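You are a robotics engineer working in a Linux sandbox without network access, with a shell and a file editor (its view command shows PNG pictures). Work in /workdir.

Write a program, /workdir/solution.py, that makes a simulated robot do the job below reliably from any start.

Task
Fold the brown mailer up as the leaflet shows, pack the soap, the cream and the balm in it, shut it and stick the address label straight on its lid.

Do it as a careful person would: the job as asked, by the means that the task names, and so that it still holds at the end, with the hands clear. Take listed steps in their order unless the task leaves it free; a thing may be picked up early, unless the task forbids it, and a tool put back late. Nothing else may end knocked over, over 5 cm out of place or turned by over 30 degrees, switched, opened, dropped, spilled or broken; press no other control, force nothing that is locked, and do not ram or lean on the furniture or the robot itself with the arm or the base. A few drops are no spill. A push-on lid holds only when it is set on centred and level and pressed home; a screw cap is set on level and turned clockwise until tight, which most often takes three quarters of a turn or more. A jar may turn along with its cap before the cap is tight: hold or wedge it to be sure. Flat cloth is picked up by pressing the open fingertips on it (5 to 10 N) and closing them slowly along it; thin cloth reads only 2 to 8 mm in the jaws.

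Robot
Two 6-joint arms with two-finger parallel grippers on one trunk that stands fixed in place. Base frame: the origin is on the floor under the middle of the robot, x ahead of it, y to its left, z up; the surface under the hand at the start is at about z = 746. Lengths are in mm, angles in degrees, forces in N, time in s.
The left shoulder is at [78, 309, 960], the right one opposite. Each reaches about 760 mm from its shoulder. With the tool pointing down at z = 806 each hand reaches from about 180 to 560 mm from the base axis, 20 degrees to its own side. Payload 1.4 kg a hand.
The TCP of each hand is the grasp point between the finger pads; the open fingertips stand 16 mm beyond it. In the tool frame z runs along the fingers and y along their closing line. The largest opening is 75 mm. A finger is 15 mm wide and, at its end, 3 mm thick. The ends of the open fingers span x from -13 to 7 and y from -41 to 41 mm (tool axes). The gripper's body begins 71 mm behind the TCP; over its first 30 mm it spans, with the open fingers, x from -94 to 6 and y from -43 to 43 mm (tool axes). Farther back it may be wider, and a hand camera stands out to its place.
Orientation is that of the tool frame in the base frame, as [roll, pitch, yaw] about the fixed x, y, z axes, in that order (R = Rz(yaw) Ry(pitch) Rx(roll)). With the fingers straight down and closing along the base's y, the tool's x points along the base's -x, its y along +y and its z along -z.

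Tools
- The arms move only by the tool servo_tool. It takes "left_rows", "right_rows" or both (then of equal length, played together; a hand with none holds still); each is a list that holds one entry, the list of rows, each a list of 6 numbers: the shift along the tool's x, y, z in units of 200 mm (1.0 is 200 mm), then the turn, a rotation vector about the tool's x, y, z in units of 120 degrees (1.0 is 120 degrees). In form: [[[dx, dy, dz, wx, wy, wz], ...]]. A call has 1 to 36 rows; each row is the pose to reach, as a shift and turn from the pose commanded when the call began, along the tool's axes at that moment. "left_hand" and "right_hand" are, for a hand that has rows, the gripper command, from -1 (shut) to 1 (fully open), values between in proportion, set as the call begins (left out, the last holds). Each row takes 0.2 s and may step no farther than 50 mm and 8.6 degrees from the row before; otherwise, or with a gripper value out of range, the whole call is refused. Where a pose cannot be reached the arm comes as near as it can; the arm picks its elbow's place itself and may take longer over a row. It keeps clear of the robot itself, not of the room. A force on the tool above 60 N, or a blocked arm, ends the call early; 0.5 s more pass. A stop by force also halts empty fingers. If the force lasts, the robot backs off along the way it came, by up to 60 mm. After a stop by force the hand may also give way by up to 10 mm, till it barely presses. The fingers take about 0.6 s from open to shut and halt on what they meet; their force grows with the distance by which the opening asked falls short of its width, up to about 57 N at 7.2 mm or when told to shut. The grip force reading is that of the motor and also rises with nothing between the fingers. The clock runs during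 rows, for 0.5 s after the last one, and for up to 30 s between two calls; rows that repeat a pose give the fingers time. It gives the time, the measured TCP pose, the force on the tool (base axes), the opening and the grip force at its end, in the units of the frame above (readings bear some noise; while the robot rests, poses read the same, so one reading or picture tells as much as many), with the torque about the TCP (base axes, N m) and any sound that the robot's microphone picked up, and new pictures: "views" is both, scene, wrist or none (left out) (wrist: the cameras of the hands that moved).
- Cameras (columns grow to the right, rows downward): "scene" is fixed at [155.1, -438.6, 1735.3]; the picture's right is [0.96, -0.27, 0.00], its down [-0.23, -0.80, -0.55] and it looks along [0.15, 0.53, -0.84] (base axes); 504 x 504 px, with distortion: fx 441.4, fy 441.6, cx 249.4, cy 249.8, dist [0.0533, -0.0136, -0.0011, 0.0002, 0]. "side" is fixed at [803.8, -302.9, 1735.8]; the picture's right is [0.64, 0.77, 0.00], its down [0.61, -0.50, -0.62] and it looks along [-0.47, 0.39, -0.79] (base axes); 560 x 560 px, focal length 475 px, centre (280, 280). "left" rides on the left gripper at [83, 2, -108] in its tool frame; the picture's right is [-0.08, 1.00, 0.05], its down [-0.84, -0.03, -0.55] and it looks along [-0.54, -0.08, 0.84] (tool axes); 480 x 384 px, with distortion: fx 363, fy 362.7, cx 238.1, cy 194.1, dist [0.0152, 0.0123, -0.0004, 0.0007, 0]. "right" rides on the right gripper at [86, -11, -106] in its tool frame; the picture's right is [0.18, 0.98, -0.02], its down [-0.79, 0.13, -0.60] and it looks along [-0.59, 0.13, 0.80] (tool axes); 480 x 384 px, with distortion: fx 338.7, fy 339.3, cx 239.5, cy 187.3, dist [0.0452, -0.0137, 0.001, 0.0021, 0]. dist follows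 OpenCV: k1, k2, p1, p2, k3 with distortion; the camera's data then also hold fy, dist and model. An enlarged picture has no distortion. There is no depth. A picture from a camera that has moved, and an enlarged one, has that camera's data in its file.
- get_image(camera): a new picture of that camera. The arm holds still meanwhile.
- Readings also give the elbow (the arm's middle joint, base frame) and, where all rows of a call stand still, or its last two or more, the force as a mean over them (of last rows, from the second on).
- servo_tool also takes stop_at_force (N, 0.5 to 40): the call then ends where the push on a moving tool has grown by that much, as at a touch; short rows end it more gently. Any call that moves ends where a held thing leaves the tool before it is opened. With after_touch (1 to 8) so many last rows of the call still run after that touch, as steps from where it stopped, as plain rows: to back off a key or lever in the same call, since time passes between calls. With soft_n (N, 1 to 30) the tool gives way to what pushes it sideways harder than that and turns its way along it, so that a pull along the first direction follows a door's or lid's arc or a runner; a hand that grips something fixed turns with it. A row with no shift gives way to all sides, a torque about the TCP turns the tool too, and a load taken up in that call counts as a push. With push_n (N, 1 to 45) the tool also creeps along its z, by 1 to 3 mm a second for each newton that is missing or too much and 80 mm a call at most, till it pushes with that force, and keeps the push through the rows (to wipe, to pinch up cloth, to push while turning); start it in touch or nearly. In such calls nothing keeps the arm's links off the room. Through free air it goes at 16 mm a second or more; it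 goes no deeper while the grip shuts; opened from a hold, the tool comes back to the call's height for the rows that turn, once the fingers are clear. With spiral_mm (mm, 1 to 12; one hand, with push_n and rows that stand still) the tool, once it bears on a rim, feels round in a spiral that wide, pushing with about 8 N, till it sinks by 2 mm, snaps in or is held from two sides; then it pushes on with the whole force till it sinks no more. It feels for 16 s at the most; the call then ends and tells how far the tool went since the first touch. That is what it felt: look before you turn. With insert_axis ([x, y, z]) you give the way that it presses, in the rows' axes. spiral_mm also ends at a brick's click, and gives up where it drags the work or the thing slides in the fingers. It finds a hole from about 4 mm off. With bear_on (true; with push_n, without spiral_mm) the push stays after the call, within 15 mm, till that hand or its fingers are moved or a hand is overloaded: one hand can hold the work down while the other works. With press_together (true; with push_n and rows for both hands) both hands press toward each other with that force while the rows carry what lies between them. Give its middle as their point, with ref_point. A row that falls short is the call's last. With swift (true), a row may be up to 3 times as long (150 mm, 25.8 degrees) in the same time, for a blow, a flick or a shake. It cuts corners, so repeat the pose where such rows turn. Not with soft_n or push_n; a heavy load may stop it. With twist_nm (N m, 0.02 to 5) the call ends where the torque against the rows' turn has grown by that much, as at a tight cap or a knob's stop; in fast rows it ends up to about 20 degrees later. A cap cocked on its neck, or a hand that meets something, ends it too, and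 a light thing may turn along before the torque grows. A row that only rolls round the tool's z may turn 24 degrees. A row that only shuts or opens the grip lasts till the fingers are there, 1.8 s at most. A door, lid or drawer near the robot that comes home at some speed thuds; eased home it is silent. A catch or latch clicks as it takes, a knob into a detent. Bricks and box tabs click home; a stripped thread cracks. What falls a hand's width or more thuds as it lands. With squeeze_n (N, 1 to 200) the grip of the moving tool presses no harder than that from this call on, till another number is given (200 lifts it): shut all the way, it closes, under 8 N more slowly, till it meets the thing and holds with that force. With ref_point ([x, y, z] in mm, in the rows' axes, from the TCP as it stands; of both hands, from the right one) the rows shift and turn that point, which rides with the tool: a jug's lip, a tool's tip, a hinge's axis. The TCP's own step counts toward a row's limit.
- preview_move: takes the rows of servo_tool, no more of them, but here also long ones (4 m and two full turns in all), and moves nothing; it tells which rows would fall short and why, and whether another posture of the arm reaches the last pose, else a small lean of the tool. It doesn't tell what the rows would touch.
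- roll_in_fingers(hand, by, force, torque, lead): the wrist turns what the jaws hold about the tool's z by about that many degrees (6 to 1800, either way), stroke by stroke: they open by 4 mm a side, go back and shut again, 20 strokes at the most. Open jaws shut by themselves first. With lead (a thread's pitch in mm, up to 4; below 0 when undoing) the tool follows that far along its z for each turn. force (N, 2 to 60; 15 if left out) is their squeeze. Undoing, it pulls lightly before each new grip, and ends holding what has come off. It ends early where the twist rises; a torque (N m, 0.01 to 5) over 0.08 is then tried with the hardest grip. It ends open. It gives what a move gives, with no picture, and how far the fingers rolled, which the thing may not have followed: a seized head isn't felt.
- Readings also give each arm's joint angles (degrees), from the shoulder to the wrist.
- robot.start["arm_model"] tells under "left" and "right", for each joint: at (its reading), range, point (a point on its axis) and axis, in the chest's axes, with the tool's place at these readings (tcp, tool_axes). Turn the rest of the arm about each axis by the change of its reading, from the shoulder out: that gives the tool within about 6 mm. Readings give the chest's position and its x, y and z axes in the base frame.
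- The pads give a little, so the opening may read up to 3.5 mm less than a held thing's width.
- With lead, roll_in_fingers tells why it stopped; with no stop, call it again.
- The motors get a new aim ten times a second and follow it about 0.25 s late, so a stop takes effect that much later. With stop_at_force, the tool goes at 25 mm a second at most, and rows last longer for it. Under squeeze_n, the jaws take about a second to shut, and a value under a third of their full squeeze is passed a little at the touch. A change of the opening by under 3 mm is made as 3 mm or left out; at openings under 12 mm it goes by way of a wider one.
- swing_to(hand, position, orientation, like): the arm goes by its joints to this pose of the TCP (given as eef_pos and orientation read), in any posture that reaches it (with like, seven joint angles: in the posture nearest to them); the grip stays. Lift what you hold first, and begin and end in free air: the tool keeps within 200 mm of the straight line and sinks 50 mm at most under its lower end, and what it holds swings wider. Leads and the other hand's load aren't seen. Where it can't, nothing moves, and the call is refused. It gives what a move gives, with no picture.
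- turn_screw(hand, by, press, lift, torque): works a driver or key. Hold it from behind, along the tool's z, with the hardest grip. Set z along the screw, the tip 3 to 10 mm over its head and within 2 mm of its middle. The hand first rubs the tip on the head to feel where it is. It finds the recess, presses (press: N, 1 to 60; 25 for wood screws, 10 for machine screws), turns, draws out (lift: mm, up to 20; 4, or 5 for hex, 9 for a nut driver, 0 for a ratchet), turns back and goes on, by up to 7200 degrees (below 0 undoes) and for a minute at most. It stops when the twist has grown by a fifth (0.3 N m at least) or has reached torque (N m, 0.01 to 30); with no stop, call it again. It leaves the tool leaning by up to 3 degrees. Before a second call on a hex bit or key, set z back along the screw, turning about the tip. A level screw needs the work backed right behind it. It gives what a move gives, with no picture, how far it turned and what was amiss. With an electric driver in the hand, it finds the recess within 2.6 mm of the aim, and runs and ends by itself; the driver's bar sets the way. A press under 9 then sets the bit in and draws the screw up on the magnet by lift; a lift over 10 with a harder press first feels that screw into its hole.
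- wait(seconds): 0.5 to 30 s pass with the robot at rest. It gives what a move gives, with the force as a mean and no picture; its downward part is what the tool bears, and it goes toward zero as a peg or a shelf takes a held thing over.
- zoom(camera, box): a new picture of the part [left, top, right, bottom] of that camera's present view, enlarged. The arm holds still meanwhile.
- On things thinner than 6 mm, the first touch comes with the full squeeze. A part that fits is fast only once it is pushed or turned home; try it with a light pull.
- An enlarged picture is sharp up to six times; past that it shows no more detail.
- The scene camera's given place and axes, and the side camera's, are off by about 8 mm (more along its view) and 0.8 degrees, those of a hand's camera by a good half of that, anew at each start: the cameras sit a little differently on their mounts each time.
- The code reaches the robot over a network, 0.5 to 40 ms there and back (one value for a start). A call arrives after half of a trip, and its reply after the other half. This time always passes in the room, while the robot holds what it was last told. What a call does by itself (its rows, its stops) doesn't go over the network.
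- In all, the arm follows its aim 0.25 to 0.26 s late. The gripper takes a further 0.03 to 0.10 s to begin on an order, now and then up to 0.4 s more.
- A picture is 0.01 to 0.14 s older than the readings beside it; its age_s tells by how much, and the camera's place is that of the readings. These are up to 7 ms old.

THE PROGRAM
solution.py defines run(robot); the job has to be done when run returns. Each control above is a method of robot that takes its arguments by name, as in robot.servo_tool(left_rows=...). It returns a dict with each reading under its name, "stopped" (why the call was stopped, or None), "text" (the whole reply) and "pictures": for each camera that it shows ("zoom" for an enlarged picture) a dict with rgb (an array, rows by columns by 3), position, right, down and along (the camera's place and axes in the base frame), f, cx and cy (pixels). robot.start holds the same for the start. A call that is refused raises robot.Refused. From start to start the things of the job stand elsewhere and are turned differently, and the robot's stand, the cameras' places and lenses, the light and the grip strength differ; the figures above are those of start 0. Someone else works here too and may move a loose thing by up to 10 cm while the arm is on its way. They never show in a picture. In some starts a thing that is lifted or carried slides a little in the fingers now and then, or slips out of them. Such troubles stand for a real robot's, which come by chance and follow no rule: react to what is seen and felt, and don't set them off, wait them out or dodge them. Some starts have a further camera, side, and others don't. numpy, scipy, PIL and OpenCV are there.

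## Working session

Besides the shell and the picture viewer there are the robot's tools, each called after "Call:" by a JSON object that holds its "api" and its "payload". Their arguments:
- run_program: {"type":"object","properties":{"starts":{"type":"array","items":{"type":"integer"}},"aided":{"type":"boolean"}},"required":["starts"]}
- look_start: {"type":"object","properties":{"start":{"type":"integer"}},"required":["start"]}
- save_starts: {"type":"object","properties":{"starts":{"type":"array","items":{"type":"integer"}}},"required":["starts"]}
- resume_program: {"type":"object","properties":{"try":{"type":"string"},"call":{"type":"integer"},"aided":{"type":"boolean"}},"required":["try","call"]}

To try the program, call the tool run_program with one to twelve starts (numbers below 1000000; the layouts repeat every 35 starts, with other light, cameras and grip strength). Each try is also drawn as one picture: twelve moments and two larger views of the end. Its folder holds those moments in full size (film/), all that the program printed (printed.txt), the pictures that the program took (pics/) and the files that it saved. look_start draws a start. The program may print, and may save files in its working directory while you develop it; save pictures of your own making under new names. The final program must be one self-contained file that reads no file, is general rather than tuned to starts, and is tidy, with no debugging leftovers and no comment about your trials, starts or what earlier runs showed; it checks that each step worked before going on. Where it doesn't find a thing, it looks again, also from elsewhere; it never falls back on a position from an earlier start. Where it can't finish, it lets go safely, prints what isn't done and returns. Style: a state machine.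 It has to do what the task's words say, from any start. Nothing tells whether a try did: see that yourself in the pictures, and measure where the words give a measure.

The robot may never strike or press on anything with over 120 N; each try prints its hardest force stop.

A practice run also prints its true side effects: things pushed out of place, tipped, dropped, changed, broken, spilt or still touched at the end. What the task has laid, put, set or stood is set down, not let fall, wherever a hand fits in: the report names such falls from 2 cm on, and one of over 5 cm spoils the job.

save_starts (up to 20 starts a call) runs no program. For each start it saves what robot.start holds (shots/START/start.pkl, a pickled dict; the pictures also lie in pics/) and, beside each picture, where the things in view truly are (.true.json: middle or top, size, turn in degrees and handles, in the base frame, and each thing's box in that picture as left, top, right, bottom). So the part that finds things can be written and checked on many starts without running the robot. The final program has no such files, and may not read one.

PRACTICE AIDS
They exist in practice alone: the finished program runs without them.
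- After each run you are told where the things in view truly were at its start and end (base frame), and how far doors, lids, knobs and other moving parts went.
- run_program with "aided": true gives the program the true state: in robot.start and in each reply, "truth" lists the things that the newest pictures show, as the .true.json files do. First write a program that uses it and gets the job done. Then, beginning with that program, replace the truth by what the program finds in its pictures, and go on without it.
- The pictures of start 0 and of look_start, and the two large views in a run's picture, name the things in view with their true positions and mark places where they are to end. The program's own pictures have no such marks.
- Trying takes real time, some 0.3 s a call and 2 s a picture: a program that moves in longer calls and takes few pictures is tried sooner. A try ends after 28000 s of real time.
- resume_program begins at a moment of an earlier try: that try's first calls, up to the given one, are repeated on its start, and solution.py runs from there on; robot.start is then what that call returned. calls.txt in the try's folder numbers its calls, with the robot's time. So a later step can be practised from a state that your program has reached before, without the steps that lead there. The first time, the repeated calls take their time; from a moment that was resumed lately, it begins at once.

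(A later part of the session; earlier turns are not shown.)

```bash
cd /workdir; head -48 runs/108_start255/notes.txt | cut -c1-210; grep -n "look\|lid l\|over l\|FAIL" runs/108_start255/notes.txt | cut -c1-220; ls runs/108_start255/pics | grep png | tr '\n' ' '
```

```text
[245 522s] == CHECKPOINT roll left TRUE Lback ear=89 Lfront ear=90 Linner=71 Llid wing=2 Louter=51 Ltop=38 back=84 box[434, 39, 751] yaw1 tilt0 front=90
[249 524s] look [ 4.3  8.5 -1.7] 86%/3  back 85(99) Louter 49(29) Ltop 51(30) Linner 63(34) LfrontE 90(13) LbackE 88(17) Lwing 2(56) WRONG Ltop 51/38  8s
[250 535s] choose right (1, -40, 56) [0.]
[252 541s] took r at [-57.4 -37.5  41.6] err [-0.9  0.5 -1.4] F [-0.1 -0.7  1.3] w 2.50 TRUE Rback ear=-23 Rfront ear=-18
[257 545s] look [ 1.3 -0.6  0.1] 88%/3     5s
[257 545s] plan left ['83/55/180', '83/55/180'] [0.  0.5]
[259 555s] lid l at [ 68.   68.6 120.6] err [-1.9 -1.4  0.9] F [ 5.6  1.  -0.3] w 0.00 TRUE back=90
[261 557s] lid l at [ 84.3  67.9 118.1] err [-1.  -2.1  0. ] F [-8.8 -1.2 -0.6] w 0.00 TRUE 
[265 560s] look [-0.1  0.   0.1] 86%/3     4s
[265 560s] choose left (48, 0) [0.  0.3 0.2 0.3]
[267 571s] over l at [28.5 75.2 60.9] err [0.6 5.1 0.5] F [ 0.2  0.4 -0.5] w 59.80 TRUE Louter=84 back=88
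[271 576s] shut l at [28.8 95.6 23.9] err [ 0.9  0.3 -2.3] F [ 1.8 -1.7 -0.9] w 8.30 TRUE Linner=119 Louter=90 Ltop=60 box[434, 39, 752] yaw1 tilt0
[273 579s] press l at [26.  95.6 24.5] err [-1.9  0.3 -2.7] F [ 3.4 -1.7 -6. ] w 9.00 TRUE box[433, 40, 752] yaw1 tilt0
[275 582s] shut l at [25.8 96.1 23.8] err [-2.1  0.8 -2.4] F [ 0.2 -0.4  0.6] w 8.30 TRUE box[433, 40, 751] yaw1 tilt0
[277 585s] press l at [26.6 96.7 23.7] err [-1.4  1.4 -3.5] F [-1.3  0.7  2.1] w 9.00 TRUE 
[279 588s] shut l at [26.9 96.1 23.5] err [-1.   0.8 -2.7] F [-3.2  1.   3.5] w 8.30 TRUE 
[281 592s] press l at [27.6 96.8 24.5] err [-0.3  1.5 -2.7] F [-0.7 -1.1 -1.2] w 9.00 TRUE 
[283 594s] shut l at [28.1 97.  24.9] err [ 0.1  1.7 -1.3] F [-1.4  0.   2.4] w 8.30 TRUE 
[285 598s] press l at [28.3 96.8 25. ] err [ 0.3  1.5 -2.2] F [-2.1  0.2  0.5] w 9.00 TRUE 
[287 601s] shut l at [28.1 96.4 24.7] err [ 0.1  1.1 -1.4] F [-3.3  0.5  3.5] w 8.30 TRUE 
[289 604s] press l at [29.2 97.9 24.9] err [ 1.2  2.6 -2.3] F [-2.1  0.2  2.1] w 9.00 TRUE 
[291 607s] shut l at [29.2 97.1 24.5] err [ 1.3  1.8 -1.7] F [-2.8  1.1  3.9] w 8.30 TRUE 
[293 611s] press l at [30.  97.9 25.4] err [ 2.1  2.6 -1.8] F [0.  0.4 0.3] w 9.00 TRUE 
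[295 614s] shut l at [29.  96.7 24.6] err [ 1.   1.4 -1.6] F [-1.1 -0.7  2.9] w 8.30 TRUE 
[297 617s] press l at [29.1 96.4 25. ] err [ 1.2  1.1 -2.2] F [-1.6 -0.5  1.2] w 9.00 TRUE 
[299 620s] shut l at [29.4 96.8 25.2] err [ 1.4  1.5 -1. ] F [-1.6  0.5  2. ] w 8.30 TRUE 
[301 623s] press l at [29.9 96.4 26.3] err [ 1.9  1.1 -0.9] F [ 0.  -0.6 -0.3] w 9.00 TRUE 
[303 626s] shut l at [29.2 96.6 27. ] err [1.3 1.3 0.8] F [-1.1  1.2  0.8] w 8.30 TRUE box[433, 40, 752] yaw1 tilt0
[305 630s] press l at [29.3 95.9 27.2] err [1.4 0.6 0. ] F [ 0.4 -1.9 -0.6] w 9.00 TRUE box[433, 40, 751] yaw1 tilt0
[306 631s] FAILURE the tabs of the left wall did not click home ['state_roll', 'roll_flap']
[319 648s] == CHECKPOINT roll left TRUE Linner=72 Louter=52 Ltop=39
[323 650s] look [-0.9  1.2  0.4] 85%/3  Louter 51(35) Ltop 46(14) Linner 68(19) Rinner 5(44)   8s
[324 661s] choose right (1, -40, 56) [0.]
[326 668s] took r at [-58.1 -36.4  43. ] err [-1.6  1.6 -0. ] F [-1.  -0.9  0.9] w 2.50 TRUE back=86 box[432, 40, 752] yaw1 tilt0
[331 672s] look [ 1.7 -0.6 -0.1] 88%/3     5s
[331 672s] choose left (48, 0) [0.  0.  0.  0.1]
[333 682s] over l at [29.3 73.9 60.2] err [1.3 3.8 0. ] F [ 1.1  0.  -1.2] w 60.10 TRUE Louter=85
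[337 688s] shut l at [28.4 95.9 23.6] err [ 0.4  0.6 -2.4] F [ 1.  -1.8 -1.5] w 8.30 TRUE Linner=120 Louter=90 Ltop=60 box[432, 40, 751] yaw1 tilt0
[339 691s] press l at [28.  95.6 24.1] err [-0.   0.3 -2.9] F [ 2.  -0.6 -4.1] w 9.00 TRUE box[432, 40, 752] yaw1 tilt0
[341 694s] shut l at [28.  95.9 25.1] err [ 0.   0.6 -0.8] F [ 0.2 -0.9  0.6] w 8.30 TRUE box[432, 40, 751] yaw1 tilt0
[343 698s] press l at [28.3 96.2 25.4] err [ 0.3  0.9 -1.6] F [ 0.5  0.  -0.8] w 8.60 TRUE 
[345 701s] shut l at [28.5 96.  25.7] err [ 0.5  0.7 -0.3] F [-1.8  0.4  3.5] w 8.30 TRUE 
[347 704s] press l at [29.1 96.3 26.2] err [ 1.1  1.  -0.8] F [ 0.  -0.6 -2. ] w 9.00 TRUE 
[349 707s] shut l at [28.3 96.1 25. ] err [ 0.3  0.8 -0.9] F [-1.3 -1.1  2. ] w 8.30 TRUE 
[351 710s] press l at [28.8 96.1 25.5] err [ 0.8  0.8 -1.4] F [ 0.3 -0.2  0.6] w 8.60 TRUE 
[353 713s] shut l at [28.1 96.5 28.2] err [0.1 1.2 2.3] F [-2.8  1.1  2.4] w 8.30 TRUE 
[355 717s] press l at [28.9 96.1 27.1] err [0.9 0.8 0.1] F [-3.2 -0.2 -3.8] w 9.00 TRUE 
[357 720s] shut l at [28.6 96.8 26.5] err [0.6 1.5 0.6] F [-2.3 -0.5  3.1] w 8.30 TRUE 
2:[249 524s] look [ 4.3  8.5 -1.7] 86%/3  back 85(99) Louter 49(29) Ltop 51(30) Linner 63(34) LfrontE 90(13) LbackE 88(17) Lwing 2(56) WRONG Ltop 51/38  8s
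5:[257 545s] look [ 1.3 -0.6  0.1] 88%/3     5s
7:[259 555s] lid l at [ 68.   68.6 120.6] err [-1.9 -1.4  0.9] F [ 5.6  1.  -0.3] w 0.00 TRUE back=90
8:[261 557s] lid l at [ 84.3  67.9 118.1] err [-1.  -2.1  0. ] F [-8.8 -1.2 -0.6] w 0.00 TRUE 
9:[265 560s] look [-0.1  0.   0.1] 86%/3     4s
11:[267 571s] over l at [28.5 75.2 60.9] err [0.6 5.1 0.5] F [ 0.2  0.4 -0.5] w 59.80 TRUE Louter=84 back=88
30:[306 631s] FAILURE the tabs of the left wall did not click home ['state_roll', 'roll_flap']
32:[323 650s] look [-0.9  1.2  0.4] 85%/3  Louter 51(35) Ltop 46(14) Linner 68(19) Rinner 5(44)   8s
35:[331 672s] look [ 1.7 -0.6 -0.1] 88%/3     5s
37:[333 682s] over l at [29.3 73.9 60.2] err [1.3 3.8 0. ] F [ 1.1  0.  -1.2] w 60.10 TRUE Louter=85
56:[372 744s] FAILURE the tabs of the left wall did not click home ['state_roll', 'roll_flap']
58:[390 764s] look [ 0.2  0.5 -0.1] 85%/3  Louter 48(22) Ltop 53(38) Linner 60(29) Rtop 9(29) Rinner -5(36)   8s
61:[397 782s] look [ 1.6 -0.1  0. ] 86%/3   WRONG Linner 59/72  5s
63:[399 791s] lid l at [ 69.5  70.7 118.9] err [-0.8  0.7 -0.6] F [ 5.8  1.7 -0.1] w 0.00 TRUE 
64:[401 793s] lid l at [ 84.6  69.4 117. ] err [-0.2 -0.6 -0.9] F [-7.8 -1.3  0.6] w 0.00 TRUE back=89 box[432, 40, 751] yaw1 tilt0
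65:[405 796s] look [ 0.5  0.1 -0.1] 87%/3     4s
67:[407 806s] over l at [28.6 73.3 59.8] err [ 0.6  3.2 -0.4] F [-1.1  0.4  1.1] w 60.10 TRUE Lback ear=90 Louter=85 box[432, 40, 752] yaw1 tilt0
86:[446 867s] FAILURE the tabs of the left wall did not click home ['state_roll', 'roll_flap']
343_right.png 344_zoom.png 346_zoom.png 352_left.png 353_zoom.png 354_zoom.png 361_left.png 362_zoom.png 363_zoom.png 407_zoom.png 408_zoom.png 422_left.png 423_zoom.png 424_zoom.png 430_left.png 431_zoom.png 432_zoom.png 476_zoom.png 477_zoom.png 492_right.png 493_zoom.png 494_zoom.png 499_left.png 500_zoom.png 501_zoom.png 507_left.png 508_zoom.png 509_zoom.png 553_zoom.png 554_zoom.png 
```

```bash
cd /workdir && python3 - <<'EOF'
from PIL import Image
ims=[Image.open('runs/108_start255/pics/%s.png'%n).convert('RGB').resize((560,560) if 'zoom' in n else (700,560)) for n in ('407_zoom','408_zoom','422_left')]
W=sum(i.width for i in ims); o=Image.new('RGB',(W,560)); x=0
for i in ims: o.paste(i,(x,0)); x+=i.width
o.save('view/a.png')
EOF
```

```text
(no output)
```

View /workdir/view/a.png

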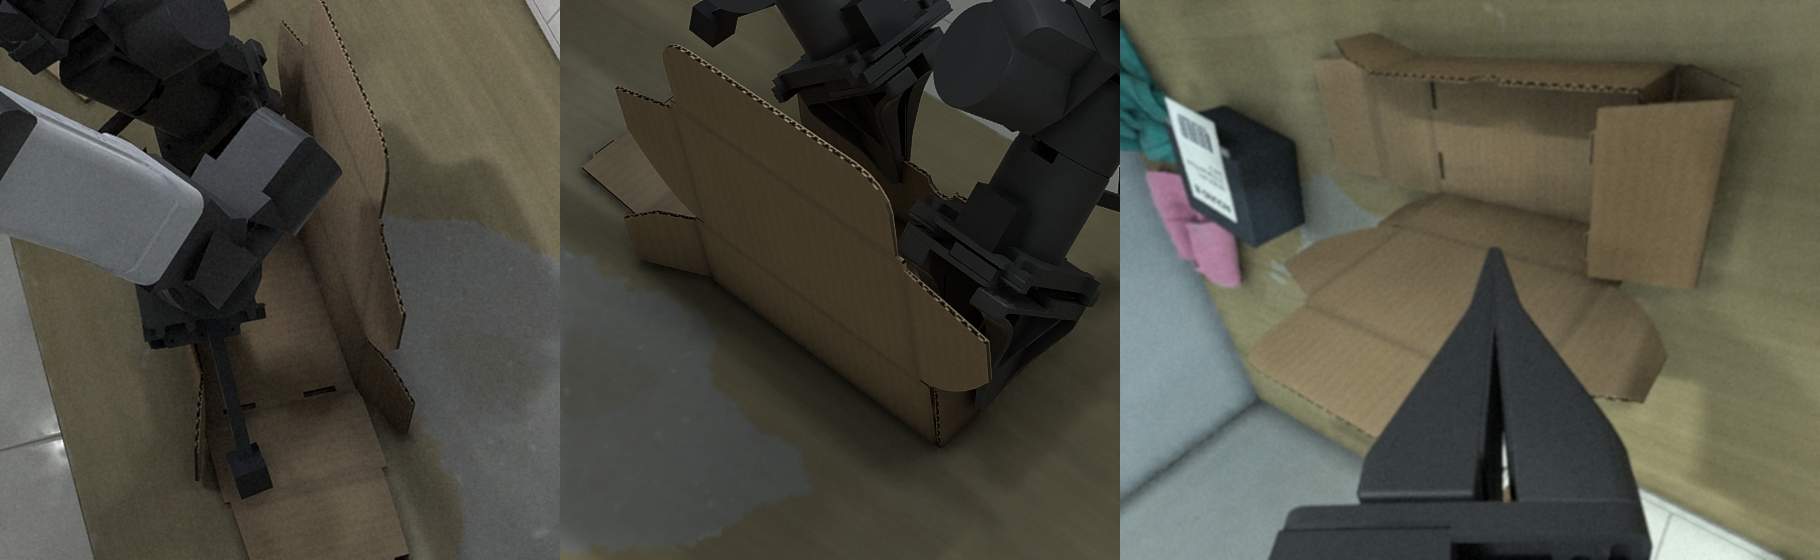

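```bash
cd /workdir && cat > exp/reroll2.py <<'EOF'
class Halt(Exception): pass
def start_roll(robot):
    global st
    job=revive(Job,robot); s=robot.start
    for h,a in job.arms.items(): a.read(s); a.restart()
    for h in HANDS: job.rig.settle(h,s)
    job.holds={}; job.place=job.seen_place=placed(432.3,41.5,0.3)
    job.angles.update({'left outer':50,'left top':45,'left inner':65,'back':84.5,'left front ear':90,'left back ear':89,'left wing':2}); job.seen_angles=dict(job.angles)
    old=st
    def st(job,tag,h,spot=TIP):
        old(job,tag,h,spot)
        if tag=='shut': raise Halt()
    try: job.state_roll('left')
    except Halt: pass
    st=old
    return job
def S(job,tag):
    a=job.arms['left']; m=inv(job.place); T=true_angles()
    note(tag,apply(m@a.pose,TIP),'F',a.force,'w',a.opening,' '.join('%s=%.1f'%(k.replace('left ',''),T[k]) for k in ('left outer','left top','left inner','back','front','left back ear','left front ear') if k in T),job.rig.heard)
def main(robot):
    job=start_roll(robot); h='left'; arm=job.arms[h]; rig=job.rig; g=arm.goal; low=shifted(g,-8*EZ)
    S(job,'shut')
    for w,sq in ((0,9),(0,3),(14,200),(11,200),(0,9)):
        rig.line(h,[g]*3,grip=w,squeeze_n=sq); S(job,'grip %s/%s'%(w,sq))
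        for f in (6,14,24,36):
            job.shove(h,[low]*3,[-f*EZ]*3,30); S(job,'  press %d'%f)
            if rig.heard.count('click')>1: return
        if sq==9: shots(job,apply(job.place,(0,95,50)),70)
EOF
python3 tools/build.py exp/reroll2.py runs/102_start255/ck_243.pkl
```

```text
(no output)
```

Call:
{"api": "resume_program", "payload": {"try": "101_start255", "call": 295, "aided": true}}

```text
start 255: the simulator could not run this start; take another
```

```bash
cd /workdir; cat runs/109_start255/notes.txt | cut -c1-210; ls runs/109_start255/pics | grep png | tr '\n' ' '
```

```text
cat: runs/109_start255/notes.txt: No such file or directory
ls: cannot access 'runs/109_start255/pics': No such file or directory
```

```bash
cd /workdir && ls -d runs/10[89]* runs/11* 2>/dev/null; df -h /workdir /tmp | cat; free -m; python3 -c "
import importlib.util,sys
s=importlib.util.spec_from_file_location('s','solution.py'); m=importlib.util.module_from_spec(s); s.loader.exec_module(m); print('imports ok')"; du -sh runs
```

```text
runs/108_start255
Filesystem      Size  Used Avail Use% Mounted on
/dev/vda        252G   17G   65G  21% /
/dev/vda        252G   17G   65G  21% /
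               total        used        free      shared  buff/cache   available
Mem:            3984         307        3709          13         183        3677
Swap:              0           0           0
imports ok
16G	runs
```

Call:
{"api": "resume_program", "payload": {"try": "101_start255", "call": 295, "aided": true}}

```text
start 255: the program ran to its end; ended at 604 s after 63 calls; force stops 0; side effects: order front is still touched; order left side is still touched; order left inner is still touched; order left roll is still touched; picture: runs/110_start255/film.png
truly, at the start (base frame, mm): brown mailer middle [422.0, -1.0, 751.0], turned -112.0 degrees; soap middle [493.0, 435.0, 766.0], turned 11.0 degrees; brown mailer inside top [425.0, -3.0, 753.0], turned -112.0 degrees; cream middle [423.0, 391.0, 766.0], turned 89.0 degrees; balm middle [370.0, 365.0, 765.0], turned 113.0 degrees; address label middle [482.0, -319.0, 825.0], turned -103.0 degrees; brown mailer left front ear middle [386.0, 142.0, 751.0], turned to -0.0 degrees (shut 90.0, open 0.0); order board middle [419.0, 405.0, 753.0], turned -60.0 degrees; label feeder middle [507.0, -325.0, 787.0], turned -103.0 degrees; teal t-shirt middle [446.0, -582.0, 787.0], its own corners (two of the hem, then the upper outer ends) [[451.0, -661.0, 752.0], [435.0, -589.0, 751.0], [535.0, -526.0, 751.0], [367.0, -641.0, 751.0]], the middle of its top edge [453.0, -497.0, 755.0], 19% lying open; brown mailer left inner wall middle [496.0, 184.0, 751.0], turned to 0.0 degrees (shut 90.0, open 0.0); brown mailer left wall top middle [483.0, 152.0, 751.0], turned to 0.0 degrees (shut 90.0, open 0.0); brown mailer right inner wall middle [348.0, -186.0, 751.0], turned to 0.0 degrees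 (shut 90.0, open 0.0); brown mailer left outer wall middle [470.0, 120.0, 751.0], turned to -0.0 degrees (shut 90.0, open 0.0); brown mailer front wall middle [340.0, 31.0, 751.0], turned to 0.0 degrees (shut 90.0, open 0.0); brown mailer right wall top middle [360.0, -154.0, 751.0], turned to 0.0 degrees (shut 90.0, open 0.0)
truly, at the end (base frame, mm): brown mailer middle [432.0, 41.0, 752.0], turned -88.0 degrees; soap middle [493.0, 435.0, 766.0], turned 11.0 degrees; brown mailer inside top [436.0, 41.0, 753.0], turned -88.0 degrees; cream middle [423.0, 391.0, 766.0], turned 89.0 degrees; balm middle [370.0, 365.0, 765.0], turned 113.0 degrees; address label middle [482.0, -319.0, 825.0], turned -103.0 degrees; brown mailer left outer wall middle [429.0, 139.0, 783.0], turned to 89.9 degrees (shut 90.0, open 0.0); brown mailer left inner wall middle [429.0, 133.0, 786.0], turned to 107.6 degrees (shut 90.0, open 0.0); brown mailer left back ear middle [462.0, 137.0, 783.0], turned to 89.5 degrees (shut 90.0, open 0.0); brown mailer left wall top middle [429.0, 136.0, 816.0], turned to 72.6 degrees (shut 90.0, open 0.0); brown mailer left front ear middle [398.0, 135.0, 782.0], turned to 89.5 degrees (shut 90.0, open 0.0); brown mailer front wall middle [375.0, 39.0, 783.0], turned to 89.8 degrees (shut 90.0, open 0.0); brown mailer right front ear middle [371.0, -80.0, 782.0], turned to -17.8 degrees (shut 90.0, open 0.0); brown mailer left lid wing middle [489.0, 153.0, 870.0], turned to 2.2 degrees (shut 90.0, open 0.0); brown mailer back wall middle [490.0, 42.0, 783.0], turned to 87.4 degrees (shut 90.0, open 0.0); brown mailer right outer wall middle [436.0, -89.0, 752.0], turned to 0.5 degrees (shut 90.0, open 0.0)
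truly, parts that move: brown mailer left front ear turns from 90 (shut) to 0 (open) degrees: -0 at the start, -37.4 to 165.2 on the way, 89.5 at the end; brown mailer left inner wall turns from 90 (shut) to 0 (open) degrees: 0 at the start, 0 to 118.9 on the way, 107.6 at the end; brown mailer left wall top turns from 90 (shut) to 0 (open) degrees: 0 at the start, 0 to 72.8 on the way, 72.6 at the end; brown mailer right inner wall turns from 90 (shut) to 0 (open) degrees: 0 at the start, 0 to 0.8 on the way, 0.8 at the end; brown mailer left outer wall turns from 90 (shut) to 0 (open) degrees: -0 at the start, -0 to 90.6 on the way, 89.9 at the end; brown mailer front wall turns from 90 (shut) to 0 (open) degrees: 0 at the start, -0.2 to 150.6 on the way, 89.8 at the end; brown mailer right wall top turns from 90 (shut) to 0 (open) degrees: 0 at the start, 0 to 1.1 on the way, 1 at the end; brown mailer right outer wall turns from 90 (shut) to 0 (open) degrees: -0 at the start, -0.1 to 5.1 on the way, 0.5 at the end
```

```bash
cd /workdir; d=$(ls -d runs/1*_start255 | tail -1); echo $d; [ $d != runs/108_start255 ] && cat $d/notes.txt | cut -c1-210; ls $d/pics | grep png | tr '\n' ' '
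```

```text
runs/110_start255
[246 524s] choose right (1, -40, 56) [0.]
[248 530s] took r at [-56.7 -38.   41.7] err [-0.2  0.  -1.3] F [ 0.1 -0.6  1.2] w 2.50 TRUE Lfront ear=90 Linner=71 Rback ear=-23 Rfront ear=-18 back=84 box[434, 39, 751] yaw1 tilt0 front=90
[253 534s] look [ 0.9 -0.5  0.2] 87%/3     5s
[253 534s] plan left ['83/55/180', '83/55/180'] [0.  0.5]
[255 544s] lid l at [ 67.9  69.5 118.9] err [-2.1 -0.5 -0.9] F [ 5.6  1.1 -0.2] w 0.00 TRUE Lback ear=89 Llid wing=2 Louter=51 Ltop=38 box[434, 39, 752] yaw1 tilt0
[257 546s] lid l at [ 84.3  68.2 118.6] err [-1.  -1.8  0.5] F [ 5.4  0.1 -1.2] w 0.00 TRUE back=89
[261 549s] look [ 0.1 -0.1  0. ] 87%/3     4s
[261 549s] choose left (48, 0) [0.  0.3 0.2 0.3]
[263 560s] over l at [28.5 73.6 59.9] err [ 0.7  3.5 -0.5] F [ 0.6 -0.3 -0.5] w 60.10 TRUE Louter=86 box[434, 39, 751] yaw1 tilt0
[267 565s] shut l at [28.1 95.7 23.9] err [ 0.1  0.4 -2.3] F [ 1.3 -1.8  0.1] w 8.30 TRUE Linner=119 Louter=90 Ltop=61 box[434, 39, 752] yaw1 tilt0
[267 565s] shut [28.1 95.7 23.9] F [ 1.3 -1.8  0.1] w 8.30 outer=90.4 top=60.7 inner=118.9 back=87.9 front=89.7 back ear=89.9 front ear=89.9 
[268 566s] grip 0/9 [28.2 95.6 23.8] F [ 0.8 -1.1  0.1] w 9.00 outer=90.4 top=60.7 inner=118.9 back=87.9 front=89.7 back ear=90.0 front ear=90.0 
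[269 567s]   press 6 [26.6 95.1 20.1] F [-2.1 -0.8 11.2] w 9.00 outer=90.4 top=60.7 inner=118.9 back=87.9 front=89.7 back ear=90.0 front ear=90.0 
[270 568s]   press 14 [23.3 95.9 16. ] F [ 1.3 -2.1 17.9] w 8.60 outer=90.4 top=60.8 inner=118.8 back=87.9 front=89.7 back ear=90.0 front ear=90.0 
[271 570s]   press 24 [17.9 96.9  7.8] F [ 4. -4. 24.] w 8.60 outer=90.4 top=61.0 inner=118.7 back=87.9 front=89.6 back ear=89.9 front ear=89.9 
[272 570s] !! {'left hand out of reach, approached as far as the arm can': "row 2 (row 2: the arm would meet the robot's body; short by 26.0 mm and 5.0 degrees)"}
[274 572s]   press 36 [20.3 93.5 16.6] F [10.2 -6.2  5.1] w 8.60 outer=90.3 top=61.8 inner=117.9 back=87.9 front=89.7 back ear=89.8 front ear=89.8 
[277 574s] grip 0/3 [25.5 96.2 23.4] F [0.  0.2 0.5] w 9.00 outer=90.3 top=61.8 inner=117.9 back=87.9 front=89.7 back ear=89.9 front ear=89.9 
[278 575s]   press 6 [24.8 97.3 19.5] F [-5.4  0.  12.6] w 9.00 outer=90.3 top=62.4 inner=117.3 back=87.9 front=89.7 back ear=89.9 front ear=89.9 
[279 576s]   press 14 [23.  97.2 16.4] F [-4.7 -0.8 22.9] w 9.00 outer=90.2 top=64.1 inner=115.7 back=87.9 front=89.7 back ear=89.8 front ear=89.8 
[280 578s]   press 24 [16.  98.9  6.6] F [-0.7 -2.5 28.6] w 9.00 outer=90.2 top=65.5 inner=114.3 back=87.9 front=89.7 back ear=89.7 front ear=89.7 
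[281 578s] !! {'left hand out of reach, approached as far as the arm can': "row 2 (row 2: the arm would meet the robot's body; short by 19.0 mm and 3.0 degrees)"}
[283 580s]   press 36 [17.4 94.4 15.6] F [ 7.7 -1.6  9.3] w 9.40 outer=90.1 top=67.8 inner=112.2 back=87.9 front=89.9 back ear=89.6 front ear=89.6 
[284 582s] grip 14/200 [23.6 95.3 25. ] F [-3.6  0.5  0.1] w 14.40 outer=89.7 top=64.2 inner=110.0 back=87.8 front=90.1 back ear=89.5 front ear=89.5 
[285 583s]   press 6 [21.9 96.  17.9] F [-3.8  1.3 12.9] w 14.00 outer=89.6 top=70.4 inner=104.7 back=87.7 front=89.7 back ear=89.5 front ear=89.5 
[286 584s]   press 14 [20.5 95.8 15.4] F [-1.9 -1.9 21.9] w 14.00 outer=89.6 top=70.6 inner=104.5 back=87.7 front=89.7 back ear=89.5 front ear=89.5 
[287 585s]   press 24 [13.3 96.8  5.6] F [-0.7 -1.  28.6] w 14.00 outer=89.6 top=70.6 inner=104.4 back=87.7 front=89.7 back ear=89.5 front ear=89.5 
[288 586s] !! {'left hand out of reach, approached as far as the arm can': "row 2 (row 2: the arm would meet the robot's body; short by 22.0 mm and 4.0 degrees)"}
[290 588s]   press 36 [12.2 93.3 14.1] F [ 8.4 -4.6  6.2] w 14.00 outer=89.6 top=70.5 inner=104.5 back=87.6 front=90.1 back ear=89.5 front ear=89.5 
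[291 590s] grip 11/200 [23.7 96.5 23.6] F [-2.1  0.1 -0.6] w 9.40 outer=90.2 top=65.1 inner=114.7 back=87.5 front=89.8 back ear=89.7 front ear=89.7 
[292 591s]   press 6 [23.  95.8 18.2] F [-3.   1.8 13.3] w 10.40 outer=90.5 top=68.6 inner=109.1 back=87.4 front=89.8 back ear=91.1 front ear=91.2 
[293 592s]   press 14 [20.9 95.8 15.4] F [-1.5 -0.1 20.5] w 8.60 outer=90.2 top=69.5 inner=110.6 back=87.4 front=89.8 back ear=89.7 front ear=89.7 
[294 594s]   press 24 [14.3 98.3  5.8] F [-0.1 -0.6 26.3] w 8.60 outer=90.2 top=69.6 inner=110.5 back=87.4 front=89.8 back ear=89.7 front ear=89.7 
[295 595s] !! {'left hand out of reach, approached as far as the arm can': "row 2 (row 2: the arm would meet the robot's body; short by 17.0 mm and 3.0 degrees)"}
[297 596s]   press 36 [15.7 94.5 15.1] F [10.5 -6.8  9.1] w 8.60 outer=90.0 top=69.4 inner=110.7 back=87.4 front=89.9 back ear=89.5 front ear=89.5 
[298 598s] grip 0/9 [23.  98.  22.2] F [-0.8 -1.   0.3] w 9.00 outer=90.0 top=68.9 inner=111.1 back=87.4 front=90.0 back ear=89.6 front ear=89.6 
[299 599s]   press 6 [22.2 98.5 18.3] F [-4.   1.2 12.8] w 9.00 outer=90.2 top=68.9 inner=111.1 back=87.4 front=89.6 back ear=89.7 front ear=89.7 
[300 600s]   press 14 [20.2 97.6 15.1] F [-1.3  0.3 21. ] w 9.00 outer=90.1 top=69.5 inner=110.5 back=87.4 front=89.6 back ear=89.6 front ear=89.6 
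[301 601s]   press 24 [13.3 99.1  5.6] F [ 0.7 -2.5 26.7] w 9.00 outer=90.0 top=70.9 inner=109.2 back=87.4 front=89.6 back ear=89.6 front ear=89.6 
[302 602s] !! {'left hand out of reach, approached as far as the arm can': "row 2 (row 2: the arm would meet the robot's body; short by 19.0 mm and 4.0 degrees)"}
[304 604s]   press 36 [15.1 95.5 14.5] F [11.3 -4.7  1.3] w 9.00 outer=89.9 top=72.6 inner=107.6 back=87.4 front=89.8 back ear=89.5 front ear=89.5 
[306 604s] wall 224 cpu 12 mem 441
348_left.png 349_zoom.png 350_zoom.png 356_left.png 357_zoom.png 358_zoom.png 373_zoom.png 374_zoom.png 404_zoom.png 405_zoom.png 
```

```bash
cd /workdir; cat tools/roll.py; python3 tools/roll.py 099 | cut -c1-330; python3 tools/roll.py 098 | cut -c1-330
```

```text
import sys,glob,re
for d in sorted(sum((glob.glob('/workdir/runs/%s*'%p) for p in sys.argv[1:]),[])):
    try: L=open(d+'/notes.txt').read().split('\n')
    except: continue
    cur={}; out=None
    for l in L:
        for k,v in re.findall(r'(?<![a-zA-Z])((?:[LR]back |[LR]front )?[A-Za-z]+)=(-?\d+)',l): cur[k]=v
        if 'CHECKPOINT' in l:
            if out and len(out)>1: print(' '.join(out)[:330])
            out=[d[-12:-9]+d[-3:]+' '+l.split()[5][0]] if 'roll' in l else None
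            if out: s=l.split()[5][0].upper()
        elif out is not None:
            m=re.search(r'\] (over|shut|sheared|press) . at .*err \[([^\]]*)\] F \[([^\]]*)\] w ([\d.]+)',l)
            if m: out.append('%s%.1f(%s,%s)'%(m[1][0] if m[1]!='sheared' else 'X',float(m[4]),cur.get(s+'top'),cur.get(s+'inner'))+(' b%s f%s'%(cur.get('back'),cur.get('front')) if m[1]=='over' else ''))
            if 'click' in l and 'FAIL' not in l: out.append('C'*l.count('click'))
            if 'FAILURE' in l: out.append('FAIL')
099206 l o61.9(99,29) b88 f90 s19.0(85,80) X13.1(72,101) s12.2(70,104) X9.8(74,106) s8.6(79,102) CC p9.4(79,102)
099206 r o62.3(99,29) b88 f90 s18.2(87,79) X13.4(73,100) s12.8(71,103) X9.6(75,105) s8.6(79,101) CC p9.4(79,101)
099210 l o61.8(77,47) b85 f82 s8.5(70,111) p9.1(70,111) s8.5(67,113) p9.0(67,113) s8.3(64,116) p9.0(64,116) s8.3(64,116) p9.0(64,116) s8.3(64,116) p9.0(64,116) s8.3(64,116) p9.0(64,116) s8.3(64,116) p9.1(66,114) s8.5(66,114) p9.0(66,114) s8.2(64,116) p9.0(66,114) FAIL
099210 l o60.1(41,69) b86 f90 s8.3(65,115) p8.8(65,115) s8.3(65,115) p9.0(65,115) s8.3(65,115) p9.0(65,115) s8.3(65,115) p9.1(69,111) s8.3(66,114) p9.1(69,111) s8.3(66,114) p9.1(72,108) s8.3(66,114) p9.2(75,106) s8.5(75,106) p9.4(78,102) s8.6(77,104) CC p9.2(80,101)
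099210 r o61.6(95,18) b87 f90 s17.9(85,80) X13.3(73,99) s12.5(71,102) X10.5(68,111) s8.6(74,106) CC p9.4(80,100)
099221 l o61.8(92,23) b87 f87 s18.2(90,75) X13.5(74,98) s13.0(71,102) X10.0(68,112) s8.5(72,108) CC p9.2(81,100)
099221 r o62.5(95,23) b87 f87 s17.8(80,87) X12.5(71,104) s8.5(74,106) CC p9.2(81,99)
099225 l o62.3(98,20) b88 f89 s18.5(85,80) X12.9(73,100) s8.4(77,103) CC p9.4(82,98)
099225 r o61.6(95,14) b88 f88 s18.2(91,73) X14.0(76,94) s8.4(71,109) CC p9.4(83,98)
099230 l o61.9(74,60) b81 f87 s8.5(69,111) p9.1(75,105) s8.5(75,105) CC p9.1(80,100)
099230 r o61.8(99,29) b88 f87 s9.1(70,110) p9.1(75,105) s8.6(78,102) CC p9.3(81,100)
099232 l o62.3(82,38) b88 f83 s8.6(69,111) p8.6(69,111) s8.3(69,111) p9.4(78,102) s8.6(78,102) CC p9.4(80,100)
099232 r o62.3(95,19) b86 f87 s16.9(83,84) X12.6(72,103) s8.6(76,104) CC p9.4(81,100)
099233 l o62.2(88,21) b86 f88 s8.7(72,109) CC p9.5(82,99)
099233 r o61.9(95,22) b88 f88 s8.7(70,110) CC p9.2(82,98)
099234 l o62.5(99,29) b87 f90 s8.8(70,110) CC p9.2(81,100)
099234 r o62.5(99,32) b87 f89 s8.6(72,109) CC p9.2(81,100)
099235 l o62.0(65,66) b79 f83 s8.5(61,119) p8.9(63,117) s8.4(61,119) p8.9(64,116) s8.4(61,118) p8.9(61,118) s8.4(61,118) p8.9(61,118) s8.3(61,118) p8.9(61,118) s8.2(59,120) p9.0(66,114) s8.3(58,121) FAIL
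099235 l o60.1(37,72) b85 f90 s8.3(59,121) p8.9(59,121) s8.2(59,121) p8.9(61,118) s8.2(58,121) p9.1(69,111) s8.2(60,120) p9.2(76,104) s8.5(71,109) p9.1(71,107) s8.5(71,109) CC p9.4(82,99)
099235 r o61.4(99,27) b88 f90 s17.5(86,80) X12.6(72,102) s8.6(77,102) CC p9.4(80,101)
099236 l o62.1(95,33) b86 f90 s17.4(80,88) X12.2(71,104) s9.6(71,109) X9.3(67,112) s8.4(72,108) CC p9.3(80,100)
099236 r o62.1(99,30) b87 f90 s18.6(86,80) X13.0(72,102) s12.2(70,104) X9.9(70,111) s8.4(74,106) p9.3(77,103) s8.7(77,103) CC p9.3(80,101)
098220 l o61.6(98,31) b87 f91 s9.5(69,109) X9.9(67,113) s8.6(72,108) p8.6(72,108) s8.6(76,104) CC p9.2(80,100)
098220 r o62.1(99,29) b87 f91 s16.0(77,92) X11.9(70,106) s8.5(70,110) CC p9.4(80,100)
098221 l o61.8(91,22) b86 f86 s17.2(86,80) X12.8(72,101) s8.5(70,110) CC p9.2(82,99)
098221 r o62.0(96,21) b88 f89 s17.2(81,87) X12.5(71,104) s8.5(76,104) CC p9.2(81,99)
098222 l o62.2(99,22) b88 f90 s19.5(92,71) X14.7(77,93) s14.3(73,97) X9.9(70,110) s8.4(70,110) CC p9.2(80,100)
098222 r o62.6(99,18) b88 f90 s19.3(90,73) X14.5(76,95) s12.2(70,104) X9.9(67,113) s8.4(67,113) CC p9.2(80,100)
098223 l o62.2(99,25) b88 f91 s19.0(90,74) X13.8(74,98) s12.9(71,102) X10.0(69,111) s8.7(74,106) CC p9.4(80,100)
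098223 r o62.2(98,22) b88 f91 s18.4(88,76) X13.4(74,99) s12.8(71,102) X9.9(71,110) s8.7(75,105) CC p9.4(80,100)
098224 l o61.8(97,21) b88 f90 s18.1(84,80) X12.2(71,104) s8.5(71,110) CC p9.2(81,99)
098224 r o61.8(98,25) b87 f90 s16.6(82,86) X12.2(71,104) s8.5(74,106) CC p9.2(81,100)
098225 l o61.6(95,19) b88 f90 s8.8(71,109) CC p9.1(80,100)
098225 r o62.3(98,19) b88 f90 s18.5(89,76) X13.6(75,97) CC s8.8(80,100)
098226 l o62.1(95,19) b89 f87 s8.5(70,110) CC p9.2(81,100)
098226 r o62.6(98,17) b87 f87 s8.5(70,110) CC p9.4(81,99)
098227 l o62.4(99,26) b89 f91 s8.6(71,109) CC p9.2(80,100)
098227 r o62.0(99,31) b89 f91 s8.6(72,108) CC p9.2(81,100)
098228 l o62.0(99,24) b88 f91 s8.4(70,110) CC p9.2(80,100)
098228 r o62.0(99,27) b88 f91 s8.4(72,109) CC p9.2(82,98)
098229 l o62.4(82,29) b85 f90 s8.6(70,110) CC p9.3(82,99)
098229 r o62.1(99,31) b88 f90 s8.5(74,107) CC p9.1(81,100)
098230 l o62.1(37,91) b67 f86 s37.0(26,111) X34.4(26,111) s31.2(28,113) X30.7(28,113) s28.5(31,113) X29.0(31,113) s26.1(32,113) X27.5(30,113) s25.4(32,113) X26.6(30,113) s24.5(33,113) X25.6(31,113) s23.8(32,113) X24.3(30,113) s21.9(33,113) X22.6(30,113) s20.0(34,115) X21.0(31,115) FAIL
098230 l FAIL
098230 l FAIL
098230 l FAIL
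098230 l FAIL
098231 l o61.8(99,23) b88 f90 s17.8(83,83) X12.6(71,103) s8.5(75,105) CC p9.2(82,99)
098231 r o62.2(99,22) b88 f90 s16.6(82,85) X12.6(71,103) s8.5(76,103) CC p9.2(81,100)
```

```bash
cd /workdir && python3 - <<'EOF'
s=open('src/i_sides.py').read()
old=s[s.index('                # The tabs stand on the bottom: with a slack grip'):s.index('                st(self, "press", hand)')]
new='''                # The tabs stand on the bottom: with a slack grip the palm presses them into their slots.
                # The wall's top widens as they sink, so further presses rock the hand inward to give it room.
                tilts = (0, 0, -2, -4, -5, -5, -5, -2, 0) if attempt % 3 else (0, 0, 0, 0)
                self.rig.grip(hand, 0, squeeze_n=9)
                self.shove(hand, [astride(lean, 9 - t / 2, palm, t) for t in tilts] + [astride(lean, 9, palm + 9, 0)] * 3,
                           [-min(12 + 2 * attempt, 24) * EZ] * len(tilts) + [np.zeros(3)] * 3, 30)
'''
open('src/i_sides.py','w').write(s.replace(old,new))
EOF
tools/mm 3 10; python3 tools/final.py; cp solution.py final_111.py; rm -rf src_111; cp -r src src_111; diff final_100.py solution.py
```

```text
 wing right : q[ 21 33 101 12 34 -50] margin 32 plate 226 table 91 mate 116 lid 1 boxes [37, 92, 142, 30, 21, 485]
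3 [ 26.4 380. 95. ] -> rub 
 wing right : q[ 17 31 102 19 32 -57] margin 30 plate 227 table 91 mate 113 lid 1 boxes [37, 151, 183, 58, 46, 349]
10 [ 9.2 395. 15. ] -> rub 
3148 lines; longest 139 over 130: 10
2336a2337,2338
>                 # The wall's top widens as they sink, so further presses rock the hand inward to give it room.
>                 tilts = (0, 0, -2, -4, -5, -5, -5, -2, 0) if attempt % 3 else (0, 0, 0, 0)
2338,2339c2340,2341
<                 self.shove(hand, [astride(lean, 9, palm + k, 0) for k in (0, 0, 0, 0, 9, 9, 9)],
<                            [-min(12 + 2 * attempt, 24) * k * EZ for k in (1, 1, 1, 1, 0, 0, 0)], 30)
---
>                 self.shove(hand, [astride(lean, 9 - t / 2, palm, t) for t in tilts] + [astride(lean, 9, palm + 9, 0)] * 3,
>                            [-min(12 + 2 * attempt, 24) * EZ] * len(tilts) + [np.zeros(3)] * 3, 30)
3005,3008c3007
<         leaning_back, askew = self.angles["back"] < 82, heading_of(self.place) > 8
<         if leaning_back:
<             self.square_back(side)
<         if askew:
---
>         if heading_of(self.place) > 8:
3010c3009,3011
<         if leaning_back or askew:
---
>             self.look(side, "back", side + " top", side + " inner")
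>         if self.angles["back"] < 85:
>             self.square_back(side)
```

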